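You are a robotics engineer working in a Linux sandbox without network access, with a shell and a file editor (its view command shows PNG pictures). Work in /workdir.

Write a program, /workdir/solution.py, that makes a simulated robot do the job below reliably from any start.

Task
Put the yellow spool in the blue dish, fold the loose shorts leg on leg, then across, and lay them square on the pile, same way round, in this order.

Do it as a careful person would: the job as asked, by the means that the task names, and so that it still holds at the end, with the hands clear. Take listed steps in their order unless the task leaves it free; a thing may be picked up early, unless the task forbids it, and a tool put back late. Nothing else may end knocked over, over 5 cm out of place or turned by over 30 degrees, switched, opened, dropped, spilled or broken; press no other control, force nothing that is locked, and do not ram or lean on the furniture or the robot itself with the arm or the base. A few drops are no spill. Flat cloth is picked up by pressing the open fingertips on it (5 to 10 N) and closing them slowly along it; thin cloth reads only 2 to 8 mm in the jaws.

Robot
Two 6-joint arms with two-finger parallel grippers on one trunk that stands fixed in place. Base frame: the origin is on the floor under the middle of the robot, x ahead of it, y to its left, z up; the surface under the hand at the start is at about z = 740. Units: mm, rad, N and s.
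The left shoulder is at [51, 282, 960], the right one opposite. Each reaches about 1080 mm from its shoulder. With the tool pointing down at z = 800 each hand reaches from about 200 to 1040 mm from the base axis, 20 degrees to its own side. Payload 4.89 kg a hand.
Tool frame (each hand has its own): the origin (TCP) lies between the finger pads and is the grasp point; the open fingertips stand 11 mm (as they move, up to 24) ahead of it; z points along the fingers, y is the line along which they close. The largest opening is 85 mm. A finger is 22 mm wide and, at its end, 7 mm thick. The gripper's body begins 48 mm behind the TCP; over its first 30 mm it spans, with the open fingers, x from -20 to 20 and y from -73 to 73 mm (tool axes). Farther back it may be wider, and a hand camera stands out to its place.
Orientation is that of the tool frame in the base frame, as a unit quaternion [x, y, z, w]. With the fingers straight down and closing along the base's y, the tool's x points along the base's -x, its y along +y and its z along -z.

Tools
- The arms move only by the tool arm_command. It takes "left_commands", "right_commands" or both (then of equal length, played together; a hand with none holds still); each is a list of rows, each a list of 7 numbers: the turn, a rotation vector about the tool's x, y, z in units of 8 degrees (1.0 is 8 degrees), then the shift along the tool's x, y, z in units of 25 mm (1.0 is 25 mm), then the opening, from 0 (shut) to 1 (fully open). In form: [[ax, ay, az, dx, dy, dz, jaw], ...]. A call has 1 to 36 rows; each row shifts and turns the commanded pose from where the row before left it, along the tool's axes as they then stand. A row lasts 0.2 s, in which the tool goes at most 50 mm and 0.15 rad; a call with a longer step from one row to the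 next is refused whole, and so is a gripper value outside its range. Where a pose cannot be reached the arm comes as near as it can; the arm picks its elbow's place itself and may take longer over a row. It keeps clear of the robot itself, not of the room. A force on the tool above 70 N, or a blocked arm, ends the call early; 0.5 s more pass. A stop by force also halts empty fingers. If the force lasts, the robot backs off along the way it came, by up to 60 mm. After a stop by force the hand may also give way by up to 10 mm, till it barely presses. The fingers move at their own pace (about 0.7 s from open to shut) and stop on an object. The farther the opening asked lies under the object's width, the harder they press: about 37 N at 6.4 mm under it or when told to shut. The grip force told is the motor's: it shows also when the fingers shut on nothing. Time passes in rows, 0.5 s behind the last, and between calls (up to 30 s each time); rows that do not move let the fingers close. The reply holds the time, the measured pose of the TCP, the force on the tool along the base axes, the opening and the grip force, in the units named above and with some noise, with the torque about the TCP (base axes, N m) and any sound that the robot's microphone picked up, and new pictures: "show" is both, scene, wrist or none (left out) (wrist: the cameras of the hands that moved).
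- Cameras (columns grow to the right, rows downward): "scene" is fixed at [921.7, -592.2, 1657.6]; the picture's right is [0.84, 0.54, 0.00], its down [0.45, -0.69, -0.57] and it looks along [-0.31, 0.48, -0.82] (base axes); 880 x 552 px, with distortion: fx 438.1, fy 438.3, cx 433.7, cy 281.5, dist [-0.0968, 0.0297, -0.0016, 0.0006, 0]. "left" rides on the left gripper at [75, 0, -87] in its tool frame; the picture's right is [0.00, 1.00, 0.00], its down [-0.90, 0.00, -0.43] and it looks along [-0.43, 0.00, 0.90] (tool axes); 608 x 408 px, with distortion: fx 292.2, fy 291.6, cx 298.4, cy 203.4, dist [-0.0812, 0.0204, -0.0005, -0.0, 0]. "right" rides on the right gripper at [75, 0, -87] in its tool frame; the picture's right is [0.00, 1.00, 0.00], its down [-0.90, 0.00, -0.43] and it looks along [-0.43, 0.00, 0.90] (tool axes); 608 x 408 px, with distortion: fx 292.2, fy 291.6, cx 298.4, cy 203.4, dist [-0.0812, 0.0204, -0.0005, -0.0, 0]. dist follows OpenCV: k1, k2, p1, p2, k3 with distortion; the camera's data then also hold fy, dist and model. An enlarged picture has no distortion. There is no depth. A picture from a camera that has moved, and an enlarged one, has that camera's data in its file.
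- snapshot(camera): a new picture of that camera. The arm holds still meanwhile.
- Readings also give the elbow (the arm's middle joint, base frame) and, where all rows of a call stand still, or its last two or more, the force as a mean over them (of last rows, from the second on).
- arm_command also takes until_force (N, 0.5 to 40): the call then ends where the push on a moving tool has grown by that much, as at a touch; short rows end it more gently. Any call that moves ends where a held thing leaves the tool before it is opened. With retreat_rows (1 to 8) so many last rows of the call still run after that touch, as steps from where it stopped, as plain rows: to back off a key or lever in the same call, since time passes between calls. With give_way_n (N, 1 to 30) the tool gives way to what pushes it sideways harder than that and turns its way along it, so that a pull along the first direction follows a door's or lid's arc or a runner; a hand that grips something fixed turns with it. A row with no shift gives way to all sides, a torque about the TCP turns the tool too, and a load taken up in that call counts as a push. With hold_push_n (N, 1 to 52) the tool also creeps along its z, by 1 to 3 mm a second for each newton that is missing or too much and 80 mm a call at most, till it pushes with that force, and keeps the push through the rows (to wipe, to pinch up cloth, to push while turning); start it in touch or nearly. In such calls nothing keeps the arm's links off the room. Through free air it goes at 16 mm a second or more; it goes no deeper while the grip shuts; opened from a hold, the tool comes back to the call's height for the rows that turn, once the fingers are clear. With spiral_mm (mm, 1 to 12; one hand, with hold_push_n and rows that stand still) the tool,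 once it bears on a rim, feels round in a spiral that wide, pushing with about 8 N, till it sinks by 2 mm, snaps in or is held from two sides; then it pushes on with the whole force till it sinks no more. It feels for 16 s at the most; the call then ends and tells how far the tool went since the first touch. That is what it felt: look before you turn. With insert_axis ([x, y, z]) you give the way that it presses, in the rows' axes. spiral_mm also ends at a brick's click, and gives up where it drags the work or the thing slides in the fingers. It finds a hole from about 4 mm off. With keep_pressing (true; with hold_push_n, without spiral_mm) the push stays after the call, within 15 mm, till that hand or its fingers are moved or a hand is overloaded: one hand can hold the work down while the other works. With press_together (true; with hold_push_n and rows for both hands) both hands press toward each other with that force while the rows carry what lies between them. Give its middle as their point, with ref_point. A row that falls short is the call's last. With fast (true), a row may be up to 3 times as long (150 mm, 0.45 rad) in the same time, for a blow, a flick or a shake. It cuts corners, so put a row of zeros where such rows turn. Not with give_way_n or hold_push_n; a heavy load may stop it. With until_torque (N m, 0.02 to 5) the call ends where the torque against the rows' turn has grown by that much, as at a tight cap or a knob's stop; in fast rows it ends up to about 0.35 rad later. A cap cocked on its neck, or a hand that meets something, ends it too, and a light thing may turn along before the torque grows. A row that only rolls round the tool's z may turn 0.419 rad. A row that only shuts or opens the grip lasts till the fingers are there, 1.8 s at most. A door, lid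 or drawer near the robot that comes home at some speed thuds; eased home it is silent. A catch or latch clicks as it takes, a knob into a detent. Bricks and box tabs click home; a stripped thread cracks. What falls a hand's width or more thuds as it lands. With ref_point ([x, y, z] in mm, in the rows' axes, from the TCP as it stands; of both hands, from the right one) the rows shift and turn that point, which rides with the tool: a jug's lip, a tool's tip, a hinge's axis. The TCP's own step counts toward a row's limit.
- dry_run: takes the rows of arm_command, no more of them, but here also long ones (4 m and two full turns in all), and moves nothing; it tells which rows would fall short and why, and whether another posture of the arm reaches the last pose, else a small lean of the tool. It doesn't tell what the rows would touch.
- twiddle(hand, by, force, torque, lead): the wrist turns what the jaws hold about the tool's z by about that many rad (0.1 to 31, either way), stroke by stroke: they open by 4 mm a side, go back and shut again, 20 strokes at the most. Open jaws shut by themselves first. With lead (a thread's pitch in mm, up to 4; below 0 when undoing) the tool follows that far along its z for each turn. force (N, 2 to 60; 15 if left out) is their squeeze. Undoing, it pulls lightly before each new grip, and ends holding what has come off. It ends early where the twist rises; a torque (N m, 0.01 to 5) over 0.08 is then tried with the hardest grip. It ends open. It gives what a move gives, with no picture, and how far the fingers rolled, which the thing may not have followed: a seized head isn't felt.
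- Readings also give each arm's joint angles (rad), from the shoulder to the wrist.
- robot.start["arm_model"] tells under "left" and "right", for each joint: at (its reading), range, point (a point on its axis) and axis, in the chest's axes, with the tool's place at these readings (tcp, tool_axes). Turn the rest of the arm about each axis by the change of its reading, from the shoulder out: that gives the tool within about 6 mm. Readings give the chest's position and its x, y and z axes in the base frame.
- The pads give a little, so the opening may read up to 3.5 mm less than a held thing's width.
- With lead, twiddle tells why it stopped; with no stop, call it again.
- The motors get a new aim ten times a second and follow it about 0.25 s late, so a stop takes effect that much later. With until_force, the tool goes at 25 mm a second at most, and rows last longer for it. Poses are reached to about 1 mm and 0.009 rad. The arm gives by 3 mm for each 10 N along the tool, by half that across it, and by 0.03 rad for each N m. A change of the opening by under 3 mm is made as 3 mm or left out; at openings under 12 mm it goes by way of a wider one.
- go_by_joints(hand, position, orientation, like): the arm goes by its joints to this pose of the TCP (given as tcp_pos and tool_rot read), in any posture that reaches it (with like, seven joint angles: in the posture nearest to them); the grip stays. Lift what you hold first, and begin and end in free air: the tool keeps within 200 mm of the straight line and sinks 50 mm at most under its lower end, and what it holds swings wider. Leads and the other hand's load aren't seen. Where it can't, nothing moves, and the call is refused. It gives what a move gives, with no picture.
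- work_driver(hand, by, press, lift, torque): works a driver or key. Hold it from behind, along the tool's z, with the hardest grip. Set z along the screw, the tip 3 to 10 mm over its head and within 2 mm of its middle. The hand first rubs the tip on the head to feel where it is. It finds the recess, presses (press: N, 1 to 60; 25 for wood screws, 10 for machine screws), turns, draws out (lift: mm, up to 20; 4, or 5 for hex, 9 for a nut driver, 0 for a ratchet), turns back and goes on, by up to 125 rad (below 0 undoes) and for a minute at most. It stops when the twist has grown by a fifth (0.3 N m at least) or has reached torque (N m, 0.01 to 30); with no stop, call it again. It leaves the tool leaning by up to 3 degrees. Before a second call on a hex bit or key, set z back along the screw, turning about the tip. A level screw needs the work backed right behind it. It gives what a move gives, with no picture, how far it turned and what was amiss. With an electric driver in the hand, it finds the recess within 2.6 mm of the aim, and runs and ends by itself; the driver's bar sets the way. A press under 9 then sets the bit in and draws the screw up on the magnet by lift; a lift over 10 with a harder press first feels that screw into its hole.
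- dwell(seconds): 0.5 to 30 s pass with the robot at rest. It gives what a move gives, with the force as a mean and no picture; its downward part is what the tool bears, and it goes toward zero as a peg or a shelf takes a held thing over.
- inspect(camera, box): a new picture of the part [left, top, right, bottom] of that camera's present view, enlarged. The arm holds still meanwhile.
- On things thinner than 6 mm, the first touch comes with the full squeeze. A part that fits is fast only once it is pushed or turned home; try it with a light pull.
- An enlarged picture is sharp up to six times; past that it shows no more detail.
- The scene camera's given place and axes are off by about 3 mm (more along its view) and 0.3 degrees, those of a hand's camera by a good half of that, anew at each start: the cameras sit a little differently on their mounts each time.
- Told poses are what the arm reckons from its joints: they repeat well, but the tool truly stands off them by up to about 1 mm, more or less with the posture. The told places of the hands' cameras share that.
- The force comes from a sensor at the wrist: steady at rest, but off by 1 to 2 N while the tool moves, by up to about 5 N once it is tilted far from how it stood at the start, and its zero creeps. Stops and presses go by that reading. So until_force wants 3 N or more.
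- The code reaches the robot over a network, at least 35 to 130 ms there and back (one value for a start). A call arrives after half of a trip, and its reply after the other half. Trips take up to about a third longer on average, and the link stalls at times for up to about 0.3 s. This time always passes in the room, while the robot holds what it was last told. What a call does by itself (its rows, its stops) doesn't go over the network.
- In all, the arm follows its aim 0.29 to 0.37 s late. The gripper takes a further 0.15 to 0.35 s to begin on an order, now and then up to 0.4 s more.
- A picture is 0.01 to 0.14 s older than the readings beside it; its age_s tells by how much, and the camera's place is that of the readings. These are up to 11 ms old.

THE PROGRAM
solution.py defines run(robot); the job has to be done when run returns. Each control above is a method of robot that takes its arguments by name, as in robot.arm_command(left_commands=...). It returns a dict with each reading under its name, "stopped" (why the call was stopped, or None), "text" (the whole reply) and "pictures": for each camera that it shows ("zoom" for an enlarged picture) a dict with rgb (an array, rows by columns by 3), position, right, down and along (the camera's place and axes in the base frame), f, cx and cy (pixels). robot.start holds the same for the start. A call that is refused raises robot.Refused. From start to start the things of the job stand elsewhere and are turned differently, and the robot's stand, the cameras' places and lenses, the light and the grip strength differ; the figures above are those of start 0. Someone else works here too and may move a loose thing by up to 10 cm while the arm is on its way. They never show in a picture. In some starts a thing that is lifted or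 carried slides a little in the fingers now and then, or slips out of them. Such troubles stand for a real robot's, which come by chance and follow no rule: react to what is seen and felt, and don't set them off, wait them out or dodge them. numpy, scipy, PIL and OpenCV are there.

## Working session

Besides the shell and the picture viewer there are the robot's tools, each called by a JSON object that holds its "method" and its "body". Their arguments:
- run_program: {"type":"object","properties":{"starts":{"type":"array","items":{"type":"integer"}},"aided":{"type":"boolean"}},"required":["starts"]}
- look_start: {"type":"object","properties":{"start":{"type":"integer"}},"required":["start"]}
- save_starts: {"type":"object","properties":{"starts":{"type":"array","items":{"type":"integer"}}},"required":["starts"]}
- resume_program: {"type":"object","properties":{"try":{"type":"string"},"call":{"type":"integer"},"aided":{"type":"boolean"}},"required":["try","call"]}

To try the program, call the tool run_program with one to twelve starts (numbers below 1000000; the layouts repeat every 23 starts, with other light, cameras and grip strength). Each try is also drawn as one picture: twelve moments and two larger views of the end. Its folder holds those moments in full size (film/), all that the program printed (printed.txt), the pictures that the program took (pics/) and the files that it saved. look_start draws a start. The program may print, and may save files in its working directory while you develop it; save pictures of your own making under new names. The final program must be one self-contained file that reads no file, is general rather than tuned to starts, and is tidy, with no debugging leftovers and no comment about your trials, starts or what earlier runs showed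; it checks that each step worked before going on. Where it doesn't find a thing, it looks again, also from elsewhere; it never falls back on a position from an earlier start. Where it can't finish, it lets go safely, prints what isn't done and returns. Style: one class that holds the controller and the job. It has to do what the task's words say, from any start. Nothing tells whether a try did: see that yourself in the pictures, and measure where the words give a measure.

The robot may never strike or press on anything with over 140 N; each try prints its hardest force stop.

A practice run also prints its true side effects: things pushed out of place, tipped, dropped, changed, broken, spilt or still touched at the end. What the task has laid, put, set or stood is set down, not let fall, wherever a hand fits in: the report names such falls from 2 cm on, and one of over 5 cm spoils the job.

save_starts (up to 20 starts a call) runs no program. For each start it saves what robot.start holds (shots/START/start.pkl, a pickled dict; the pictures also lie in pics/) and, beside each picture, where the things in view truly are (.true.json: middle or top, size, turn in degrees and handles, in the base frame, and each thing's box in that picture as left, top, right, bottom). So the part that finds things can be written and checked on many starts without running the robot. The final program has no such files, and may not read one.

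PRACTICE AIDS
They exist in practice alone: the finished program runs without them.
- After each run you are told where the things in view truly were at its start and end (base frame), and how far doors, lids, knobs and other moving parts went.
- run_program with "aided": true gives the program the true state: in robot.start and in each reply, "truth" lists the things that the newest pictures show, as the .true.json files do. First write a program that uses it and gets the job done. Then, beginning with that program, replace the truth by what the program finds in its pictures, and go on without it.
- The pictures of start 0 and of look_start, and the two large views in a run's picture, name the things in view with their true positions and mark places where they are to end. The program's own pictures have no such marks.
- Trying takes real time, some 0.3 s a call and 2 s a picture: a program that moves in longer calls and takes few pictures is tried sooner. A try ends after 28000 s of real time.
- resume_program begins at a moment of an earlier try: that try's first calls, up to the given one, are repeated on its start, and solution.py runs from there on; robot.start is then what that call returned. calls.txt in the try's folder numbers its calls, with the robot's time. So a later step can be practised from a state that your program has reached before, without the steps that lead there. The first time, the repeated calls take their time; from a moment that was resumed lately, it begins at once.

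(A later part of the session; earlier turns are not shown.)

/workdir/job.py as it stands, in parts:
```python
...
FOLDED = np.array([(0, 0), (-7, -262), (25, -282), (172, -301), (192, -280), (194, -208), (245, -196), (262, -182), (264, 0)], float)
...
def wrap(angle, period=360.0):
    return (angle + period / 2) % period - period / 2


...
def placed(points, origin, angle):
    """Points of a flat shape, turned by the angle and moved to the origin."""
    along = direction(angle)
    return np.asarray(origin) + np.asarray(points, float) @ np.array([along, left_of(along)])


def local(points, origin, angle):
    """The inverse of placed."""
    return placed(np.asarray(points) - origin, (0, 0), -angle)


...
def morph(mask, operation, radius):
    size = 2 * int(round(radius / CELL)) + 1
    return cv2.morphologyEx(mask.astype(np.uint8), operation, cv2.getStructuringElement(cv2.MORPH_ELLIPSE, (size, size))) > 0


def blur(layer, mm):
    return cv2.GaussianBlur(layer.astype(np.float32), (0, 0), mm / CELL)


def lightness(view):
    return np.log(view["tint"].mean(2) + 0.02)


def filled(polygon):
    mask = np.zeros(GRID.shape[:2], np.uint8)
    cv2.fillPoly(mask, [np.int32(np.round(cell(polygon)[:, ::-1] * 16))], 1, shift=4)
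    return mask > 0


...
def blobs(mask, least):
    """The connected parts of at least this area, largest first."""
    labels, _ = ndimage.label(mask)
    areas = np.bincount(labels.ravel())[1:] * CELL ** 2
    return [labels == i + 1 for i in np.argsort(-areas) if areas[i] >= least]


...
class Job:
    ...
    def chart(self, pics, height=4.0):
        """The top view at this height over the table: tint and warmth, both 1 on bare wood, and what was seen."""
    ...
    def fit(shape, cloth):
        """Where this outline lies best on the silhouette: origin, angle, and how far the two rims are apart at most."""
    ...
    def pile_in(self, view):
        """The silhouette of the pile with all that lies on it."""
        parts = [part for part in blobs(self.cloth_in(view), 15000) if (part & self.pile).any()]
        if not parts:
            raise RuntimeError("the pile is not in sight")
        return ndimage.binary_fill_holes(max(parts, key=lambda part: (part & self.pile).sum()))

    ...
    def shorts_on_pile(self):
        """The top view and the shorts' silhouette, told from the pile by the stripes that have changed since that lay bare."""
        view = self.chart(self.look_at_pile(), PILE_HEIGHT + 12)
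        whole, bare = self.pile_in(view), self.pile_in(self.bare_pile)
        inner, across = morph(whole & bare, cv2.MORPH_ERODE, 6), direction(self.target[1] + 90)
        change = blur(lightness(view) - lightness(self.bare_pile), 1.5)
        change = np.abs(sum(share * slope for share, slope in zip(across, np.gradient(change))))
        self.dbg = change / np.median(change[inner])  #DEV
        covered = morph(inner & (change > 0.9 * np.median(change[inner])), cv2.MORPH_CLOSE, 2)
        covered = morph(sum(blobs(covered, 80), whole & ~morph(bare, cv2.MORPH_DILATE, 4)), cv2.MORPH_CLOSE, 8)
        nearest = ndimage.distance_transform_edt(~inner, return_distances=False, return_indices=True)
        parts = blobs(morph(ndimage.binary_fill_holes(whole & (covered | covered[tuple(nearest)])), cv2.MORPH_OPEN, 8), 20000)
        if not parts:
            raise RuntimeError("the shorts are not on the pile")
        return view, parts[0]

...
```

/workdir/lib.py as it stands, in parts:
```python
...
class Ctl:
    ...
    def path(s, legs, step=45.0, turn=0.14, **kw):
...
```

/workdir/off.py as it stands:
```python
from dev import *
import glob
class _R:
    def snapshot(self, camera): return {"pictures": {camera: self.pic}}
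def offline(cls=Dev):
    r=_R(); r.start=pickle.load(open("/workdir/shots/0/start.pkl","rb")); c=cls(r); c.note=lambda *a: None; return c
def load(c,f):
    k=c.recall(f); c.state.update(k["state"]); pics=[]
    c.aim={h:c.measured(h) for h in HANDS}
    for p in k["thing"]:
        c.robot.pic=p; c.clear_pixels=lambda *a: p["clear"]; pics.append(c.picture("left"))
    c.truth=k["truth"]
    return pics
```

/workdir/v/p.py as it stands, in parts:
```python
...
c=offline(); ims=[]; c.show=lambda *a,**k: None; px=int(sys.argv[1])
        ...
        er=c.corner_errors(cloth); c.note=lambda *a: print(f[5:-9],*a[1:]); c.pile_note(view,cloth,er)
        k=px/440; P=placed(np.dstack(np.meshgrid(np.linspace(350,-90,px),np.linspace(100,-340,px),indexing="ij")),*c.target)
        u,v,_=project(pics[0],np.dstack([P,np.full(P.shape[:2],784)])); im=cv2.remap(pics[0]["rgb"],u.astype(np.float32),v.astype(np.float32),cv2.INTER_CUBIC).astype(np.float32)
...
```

View /workdir/v/s.jpg

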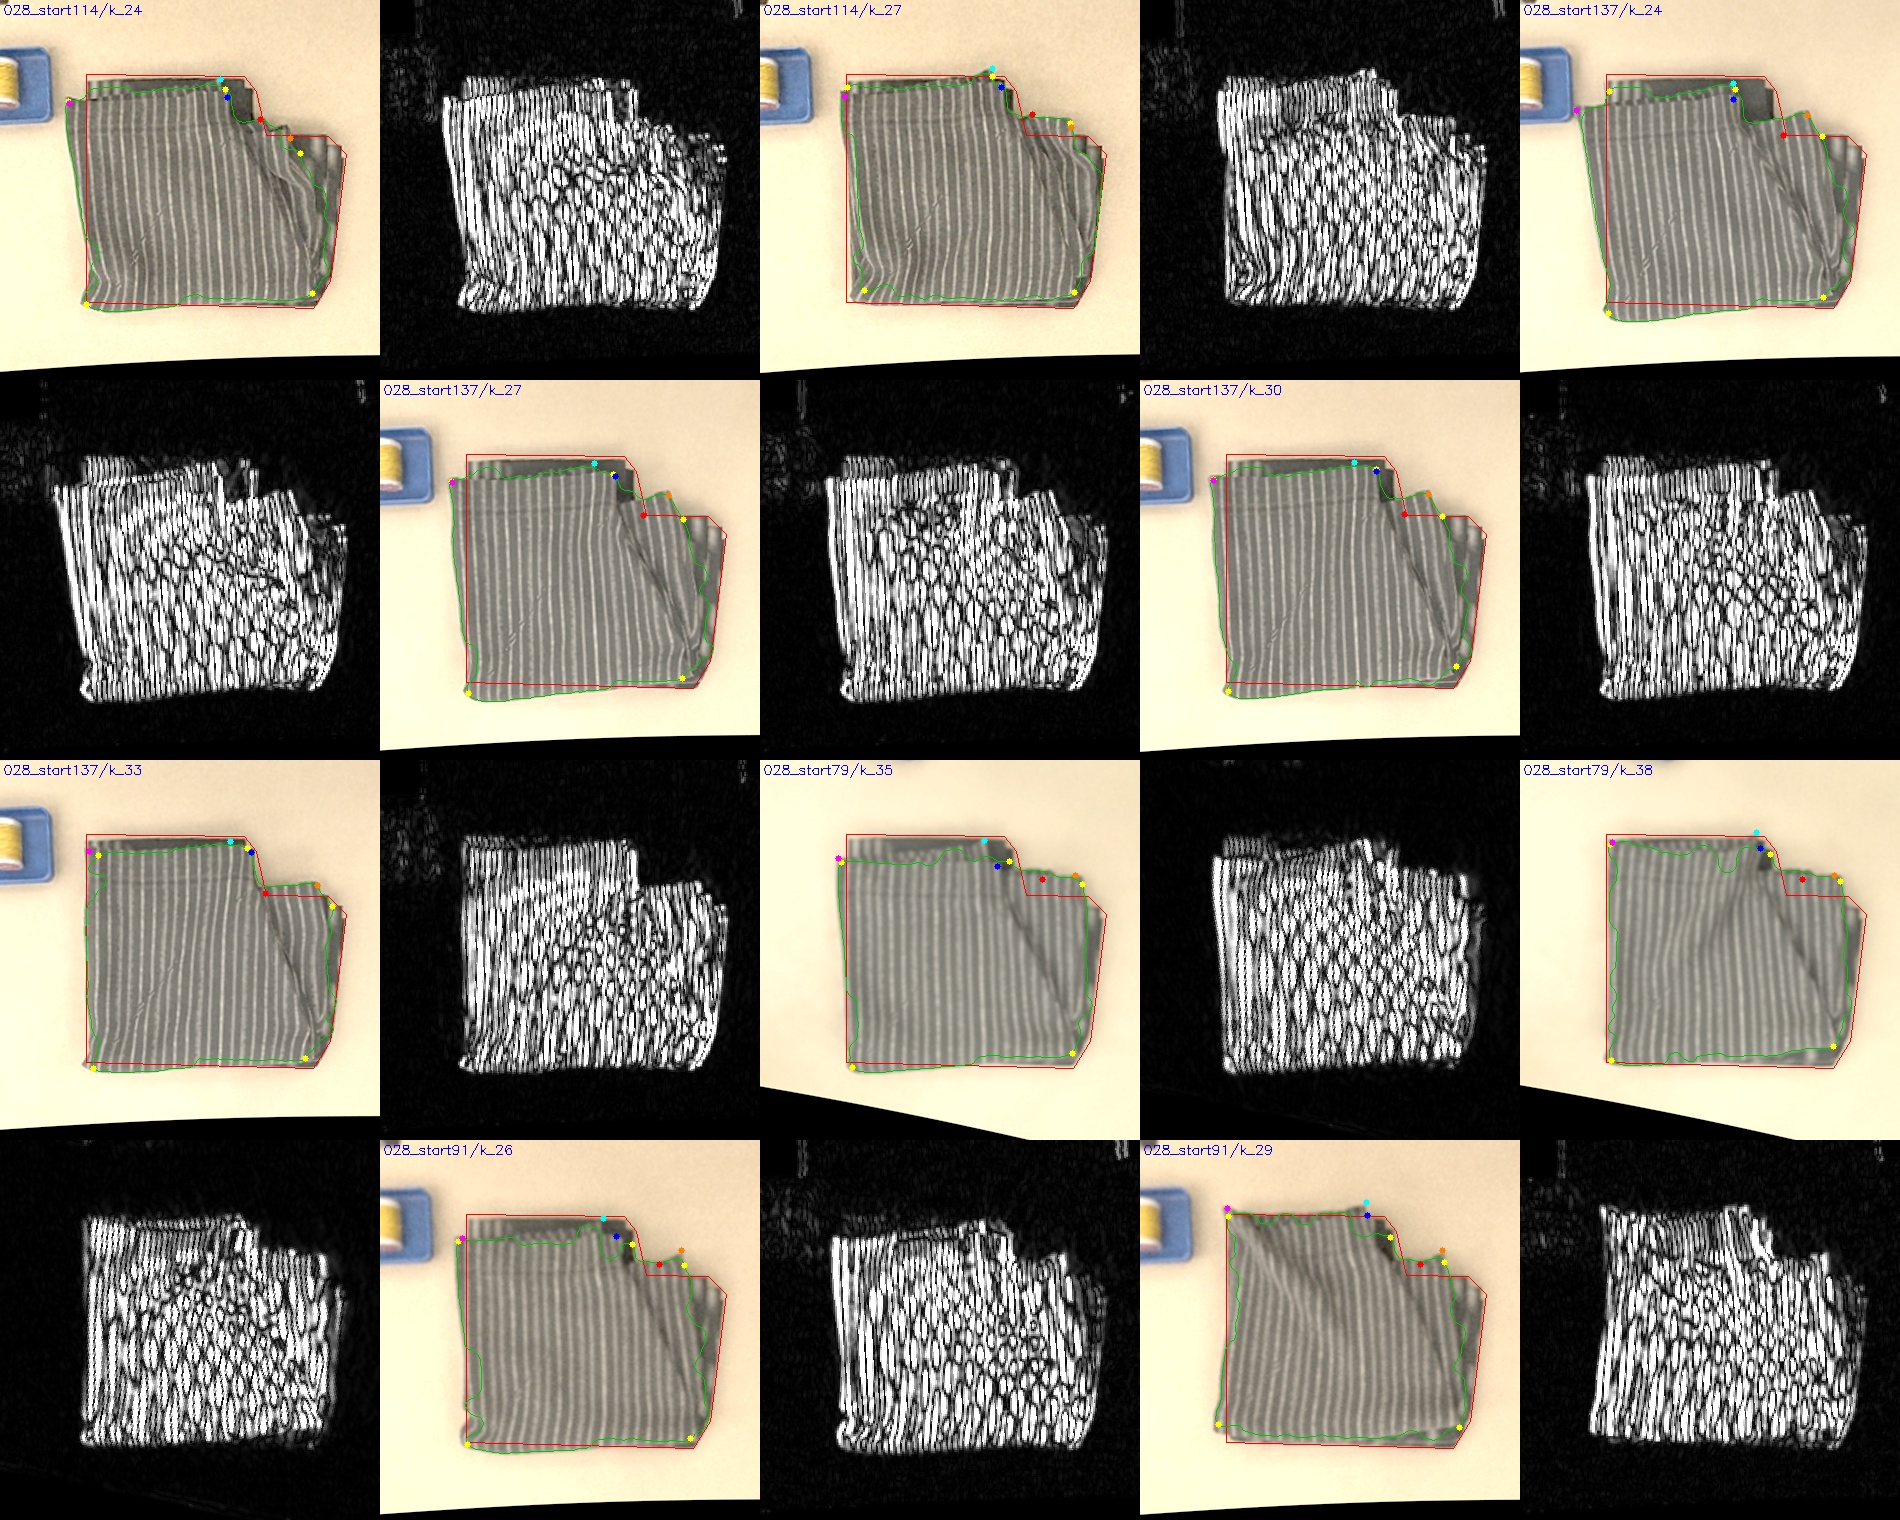

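```bash
cd /workdir && python3 - <<'E'
s=open("job.py").read()
a=s.index("        covered = morph(inner & (change > 0.9"); b=s.index("        if not parts:\n            raise RuntimeError(\"the shorts are not on the pile\")")
s=s[:a]+'''        covered = morph(inner & (change > 0.8 * np.median(change[inner])), cv2.MORPH_CLOSE, 2)
        covered = morph(sum(blobs(covered, 80), whole & ~morph(bare, cv2.MORPH_DILATE, 4)), cv2.MORPH_CLOSE, 8)
        nearest = tuple(ndimage.distance_transform_edt(~inner, return_distances=False, return_indices=True))
        covered |= whole & ~inner & morph(covered, cv2.MORPH_DILATE, 4)[nearest]
        parts = blobs(morph(ndimage.binary_fill_holes(morph(covered, cv2.MORPH_CLOSE, 12)), cv2.MORPH_OPEN, 8), 20000)
'''+s[b:]
open("job.py","w").write(s)
s=open("v/p.py").read()
s=s.replace("        k=px/440;","        o,a,m=c.fit(FOLDED,cloth); print('      fit',np.round(local(placed((125,-140),o,a),*c.target)-(125,-140)),round(wrap(a-c.target[1]),1),round(m))\n        k=px/440;")
open("v/p.py","w").write(s)
E
python3 v/p.py 320 runs/028_start114 runs/028_start137 runs/028_start79 runs/028_start91 runs/028_start103 runs/028_start109 runs/028_start94 | cut -c1-130
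```

```text
028_start114/k_24 A(2,-4) B(-2,0) H(-10,-36) W(10,-19) C(13,0) near/right [-1. 12.] far/left [-6. 23.] area 69220.0 | true [[212, 
      fit [-2. 10.] 6.8 31
028_start114/k_27 A(-3,6) B(-3,0) H(3,-1) W(7,-2) C(16,-2) near/right [4. 4.] far/left [1. 5.] area 70520.0 | true [[218, -215], [
      fit [ 0. -1.] 2.9 18
028_start137/k_24 A(13,-2) B(1,-16) H(-9,-32) W(7,-33) C(15,0) near/right [-12.  13.] far/left [-6. 28.] area 70932.0 | true [[194
      fit [-8. 14.] 9.1 22
028_start137/k_27 A(13,-2) B(3,-14) H(-7,-33) W(22,-10) C(17,-3) near/right [-12.  11.] far/left [-7. 19.] area 70988.0 | true [[1
      fit [-8.  9.] 6.2 29
028_start137/k_30 A(11,-3) B(-3,1) H(-9,-32) W(9,-8) C(28,-20) near/right [-8. 11.] far/left [-6. 17.] area 71352.0 | true [[195, 
      fit [-5.  8.] 5.0 31
028_start137/k_33 A(6,1) B(-5,1) H(4,6) W(8,-1) C(13,1) near/right [-1.  2.] far/left [-6. -0.] area 70000.0 | true [[196, -207], 
      fit [-3. -0.] 3.1 17
028_start79/k_35 A(3,1) B(-0,-7) H(-25,-16) W(10,-13) C(12,4) near/right [-4. 10.] far/left [-5. 11.] area 69120.0 | true [[212, -
      fit [-1.  5.] 5.3 24
028_start79/k_38 A(-2,2) B(-15,1) H(-26,-17) W(7,-5) C(12,2) near/right [ 4. 11.] far/left [-4. -0.] area 67500.0 | true [[212, -2
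      fit [4. 1.] 3.5 21
028_start91/k_26 A(1,-6) B(2,-4) H(-11,-28) W(19,6) C(32,-13) near/right [-3. 14.] far/left [-6. 11.] area 66908.0 | true [[206, -
      fit [-6.  5.] 4.6 33
028_start91/k_29 A(-13,-13) B(-15,5) H(-9,-25) W(7,-1) C(1,-0) near/right [ 4. 14.] far/left [ 8. 12.] area 69208.0 | true [[206, 
      fit [4. 4.] 0.0 26
028_start103/k_26 A(-5,3) B(-14,5) H(-29,-30) W(8,0) C(8,25) near/right [ 5. 16.] far/left [-3.  0.] area 64844.0 | true [[219, -2
      fit [ 2. -1.] 2.4 34
028_start103/k_29 A(-12,-2) B(-38,8) H(-7,-12) W(-15,-36) C(8,-18) near/right [10. 16.] far/left [16. 18.] area 68488.0 | true [[2
      fit [15. 11.] 7.7 19
028_start103/k_32 A(-6,0) B(0,1) H(3,-5) W(8,-0) C(15,3) near/right [1. 6.] far/left [-4.  5.] area 67780.0 | true [[196, -255], [
      fit [-4. -0.] 0.1 20
028_start103/k_35 A(-27,-11) B(-15,5) H(-6,-11) W(-8,-9) C(-14,7) near/right [10.  6.] far/left [20. 13.] area 71648.0 | true [[19
      fit [12.  6.] -3.9 14
028_start109/k_22 A(-6,-2) B(-17,5) H(-5,-33) W(7,-4) C(18,-7) near/right [-3. 13.] far/left [-5.  8.] area 68148.0 | true [[165, 
      fit [-1.  5.] 3.7 36
028_start109/k_25 A(-32,4) B(-11,16) H(-28,-15) W(4,24) C(7,39) near/right [2. 3.] far/left [ 6. -5.] area 66612.0 | true [[168, -
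      fit [  2. -24.] -3.3 31
028_start109/k_28 A(-17,25) B(-28,10) H(-28,-18) W(-21,-10) C(-2,1) near/right [8. 3.] far/left [26.  0.] area 69548.0 | true [[16
      fit [18. -4.] 6.2 23
028_start109/k_31 A(3,15) B(-22,9) H(-18,-23) W(7,-29) C(37,-22) near/right [-8.  6.] far/left [ 0. 22.] area 69004.0 | true [[168
      fit [-2.  6.] 11.5 20
028_start109/k_34 A(-7,5) B(-20,10) H(-7,-14) W(-12,3) C(11,2) near/right [5. 6.] far/left [15. -3.] area 68872.0 | true [[168, -2
      fit [ 9. -5.] 3.7 26
028_start94/k_30 A(16,1) B(4,-9) H(22,-69) W(50,10) C(50,-28) near/right [-12.  22.] far/left [-33.  30.] area 60164.0 | true [[15
      fit [-14.  17.] 8.3 59
028_start94/k_33 A(-5,10) B(3,-1) H(-16,-29) W(29,36) C(8,39) near/right [ 3. 17.] far/left [-3. -3.] area 63420.0 | true [[154, -
      fit [-0. -3.] -1.3 44
028_start94/k_36 A(-13,-5) B(-19,3) H(-21,-35) W(-8,-17) C(0,-5) near/right [ 9. 18.] far/left [12. 12.] area 67236.0 | true [[153
      fit [12.  9.] 3.9 29
028_start94/k_39 A(-12,-3) B(-17,1) H(-6,-14) W(-9,-3) C(6,3) near/right [ 9. 18.] far/left [13.  5.] area 66880.0 | true [[153, -
      fit [11.  4.] 3.2 24
```

View /workdir/v/s.jpg

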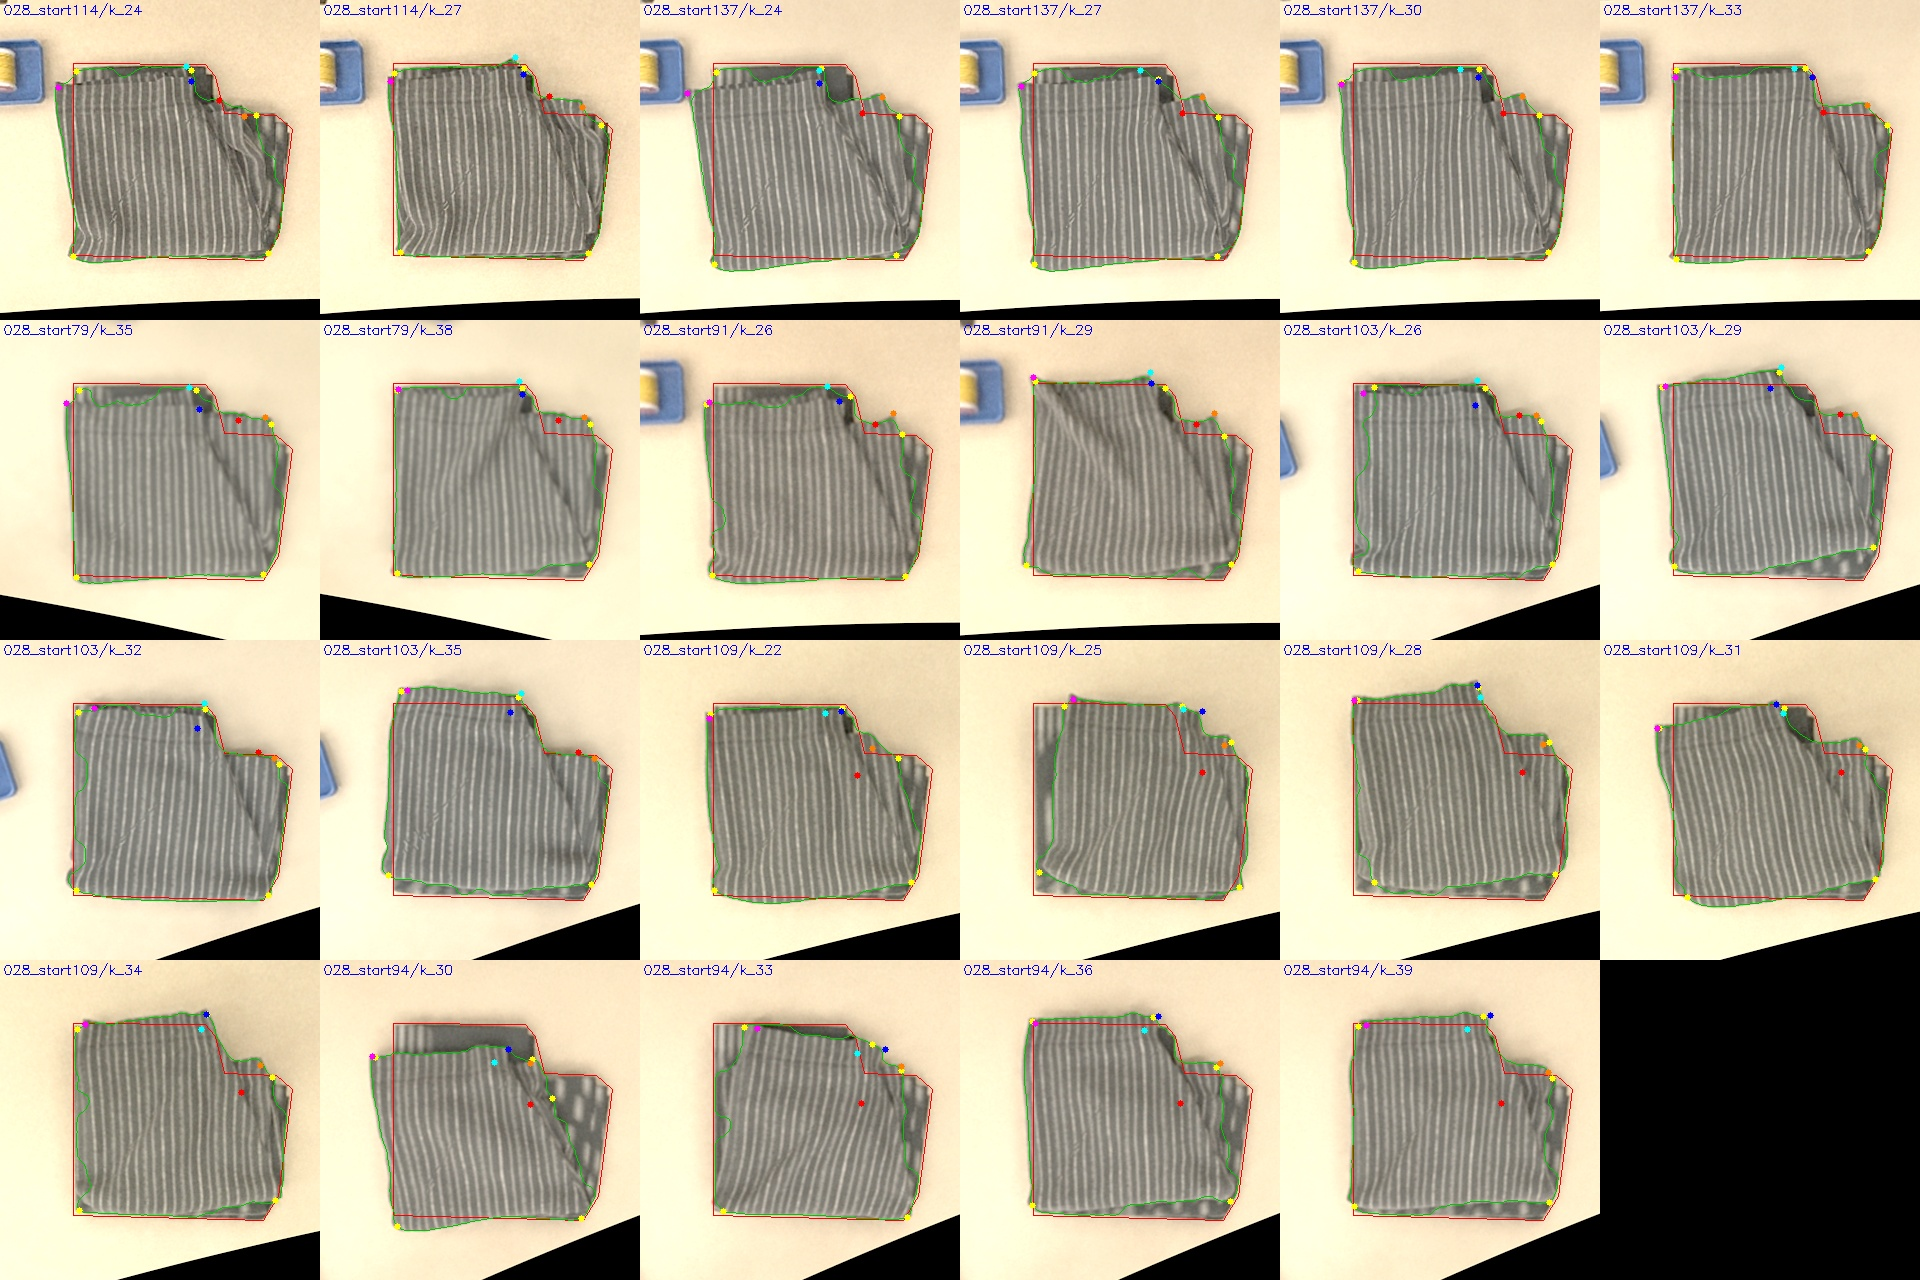

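```bash
cd /workdir && cat > v/reg.py <<'E'
import sys; sys.path.insert(0,"/workdir")
from off import *
c=offline()
for d in sys.argv[1:]:
    fs=sorted(glob.glob(d+"/k_*_pile.pkl")); p0=load(c,fs[0])[0]; v0=c.chart([p0],32)
    for f in fs[1:]:
        p=load(c,f)[0]; v=c.chart([p],32)
        m=morph(filled(placed([(-50,-40),(50,-40),(50,40),(-50,40)],*c.dish)),cv2.MORPH_DILATE,20)&v["seen"]&v0["seen"]
        a,b=blur(lightness(v0),2),blur(lightness(v),2); g=np.dstack(np.gradient(a))[m]/CELL
        s=np.linalg.lstsq(np.c_[g,np.ones(len(g))],(b-a)[m],rcond=None)[0]
        print(f[5:],np.round(p["position"]-p0["position"],2),np.round((p["along"]-p0["along"])*1000,1).tolist(),np.round((p["right"]-p0["right"])*1000,1).tolist(),p["age_s"],p0["age_s"],m.sum(),np.round(s,2).tolist())
E
python3 v/reg.py runs/028_start114 runs/028_start137 runs/028_start79 runs/028_start91 runs/028_start103 runs/028_start109; grep -B3 "kept 2[24] pile" runs/028_start137/log.txt | cut -c1-200
```

```text
028_start114/k_24_pile.pkl [6.3 5.7 3.5] [-6.9, -7.9, -2.3] [2.6, -0.2, -7.3] 0.026 0.017 4061 [-0.25, -0.48, -0.02]
028_start114/k_27_pile.pkl [-3.   1.1  0.6] [7.1, -0.8, 2.5] [0.0, 0.0, -1.0] 0.042 0.017 4033 [-0.04, -0.44, -0.02]
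028_start137/k_24_pile.pkl [ 6.2 -1.6 -0.1] [-5.6, 1.9, -1.9] [-7.5, 0.0, -0.5] 0.087 0.085 3958 [0.13, -0.17, -0.01]
028_start137/k_27_pile.pkl [ 0.5 -2.3  1.8] [7.8, 4.0, 2.7] [-4.8, 0.1, 2.6] 0.081 0.085 3961 [0.92, -0.01, -0.02]
028_start137/k_30_pile.pkl [ 0.8 -0.4  2.3] [6.0, -1.1, 2.3] [-9.0, -0.1, -4.3] 0.078 0.085 3961 [0.61, -0.1, -0.02]
028_start137/k_33_pile.pkl [ 1.6 -0.6  2.1] [5.7, -4.4, 2.1] [-2.0, -0.1, -5.4] 0.109 0.085 3960 [-0.03, 0.28, -0.01]
028_start79/k_35_pile.pkl [ 7.  -0.4  1.5] [-1.5, -1.1, -0.3] [-5.9, 0.0, -2.7] 0.039 0.016 2420 [-1.29, -0.49, 0.01]
028_start79/k_38_pile.pkl [-0.2 -2.  -2.6] [10.4, 8.0, 2.9] [-3.8, 0.0, 7.3] 0.035 0.016 2523 [-0.21, -0.29, -0.0]
028_start91/k_26_pile.pkl [-6.7 -1.4  5.1] [10.9, -9.4, 4.0] [6.2, -0.2, -7.9] 0.028 0.04 3918 [0.31, 0.26, -0.02]
028_start91/k_29_pile.pkl [-5.4  1.2  2.6] [6.8, -5.1, 2.5] [6.4, -0.1, -3.2] 0.034 0.04 3920 [-0.08, -0.33, -0.03]
028_start103/k_26_pile.pkl [-2.  -3.6 -1.1] [7.4, 8.1, 2.0] [-3.6, 0.0, 7.5] 0.112 0.121 4223 [-0.03, -0.02, -0.03]
028_start103/k_29_pile.pkl [-6.7 -3.2  0.3] [16.6, 8.5, 4.5] [-1.9, 0.0, 8.4] 0.1 0.121 4223 [-0.24, -0.03, -0.03]
028_start103/k_32_pile.pkl [-2.8 -0.7  0.2] [5.1, 3.6, 1.3] [-1.4, 0.0, 3.5] 0.099 0.121 4223 [0.95, -0.35, -0.03]
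028_start103/k_35_pile.pkl [-3.9 -5.8  1. ] [11.9, 13.6, 3.2] [-7.8, 0.0, 12.0] 0.115 0.121 4223 [-0.09, -0.17, -0.04]
028_start109/k_22_pile.pkl [-2.9  0.7  0. ] [5.7, -0.2, 2.4] [5.0, 0.0, 1.9] 0.047 0.034 4246 [-0.24, -0.32, -0.0]
028_start109/k_25_pile.pkl [-3.6  0.1  1.4] [9.1, 1.4, 3.8] [-0.6, 0.1, 1.3] 0.041 0.034 4246 [-0.05, -0.61, -0.01]
028_start109/k_28_pile.pkl [-3.8 -0.6  1.2] [11.2, 4.8, 4.6] [-2.3, 0.1, 4.3] 0.041 0.034 4246 [-0.47, -0.21, -0.01]
028_start109/k_31_pile.pkl [-2.6 -2.  -0.4] [7.3, 4.5, 3.0] [2.8, 0.2, 6.1] 0.048 0.034 4246 [0.43, 0.28, -0.0]
028_start109/k_34_pile.pkl [-2.6  0.2  3. ] [10.4, 0.8, 4.4] [2.9, 0.1, 2.2] 0.02 0.034 4246 [-0.12, -0.11, -0.01]
[ 2174  214.8] truth look [[684.0, -127.0, 741.0], [710.0, -146.0, 752.0], [780.0, -53.0, 742.0], [768.0, -53.0, 760.0]] [785.0, 126.0, 762.0] 0.3 774.0
[ 2174  214.8] fit 9 [511.7 130.8] 0.29804428060652405 misfit 16.79067785882871 area 70016.0
[ 2178  218.8]  cmd 10  L[431, 519, 1139] g85.1 F[0.8, -0.4, 0.0] R[729, -649, 1202] g85.1 F[-0.8, -0.6, 0.5] miss 5  
[ 2179  218.8] kept 22 pile
--
[ 2849  255.4]  cmd 4  R[599, -762, 805] g10.1 F[2.2, 2.6, 1.6] miss 2  
[ 2896  257.5]  cmd 4  R[587, -769, 883] g34.8 F[1.0, -0.8, -0.8] miss 2  
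[ 2900  260.5]  cmd 12  L[431, 517, 1139] g33.2 F[0.7, -0.1, 0.4] R[734, -650, 1201] g84.7 F[-1.0, -0.3, -0.8] miss 5  
[ 2902  260.5] kept 24 pile
```

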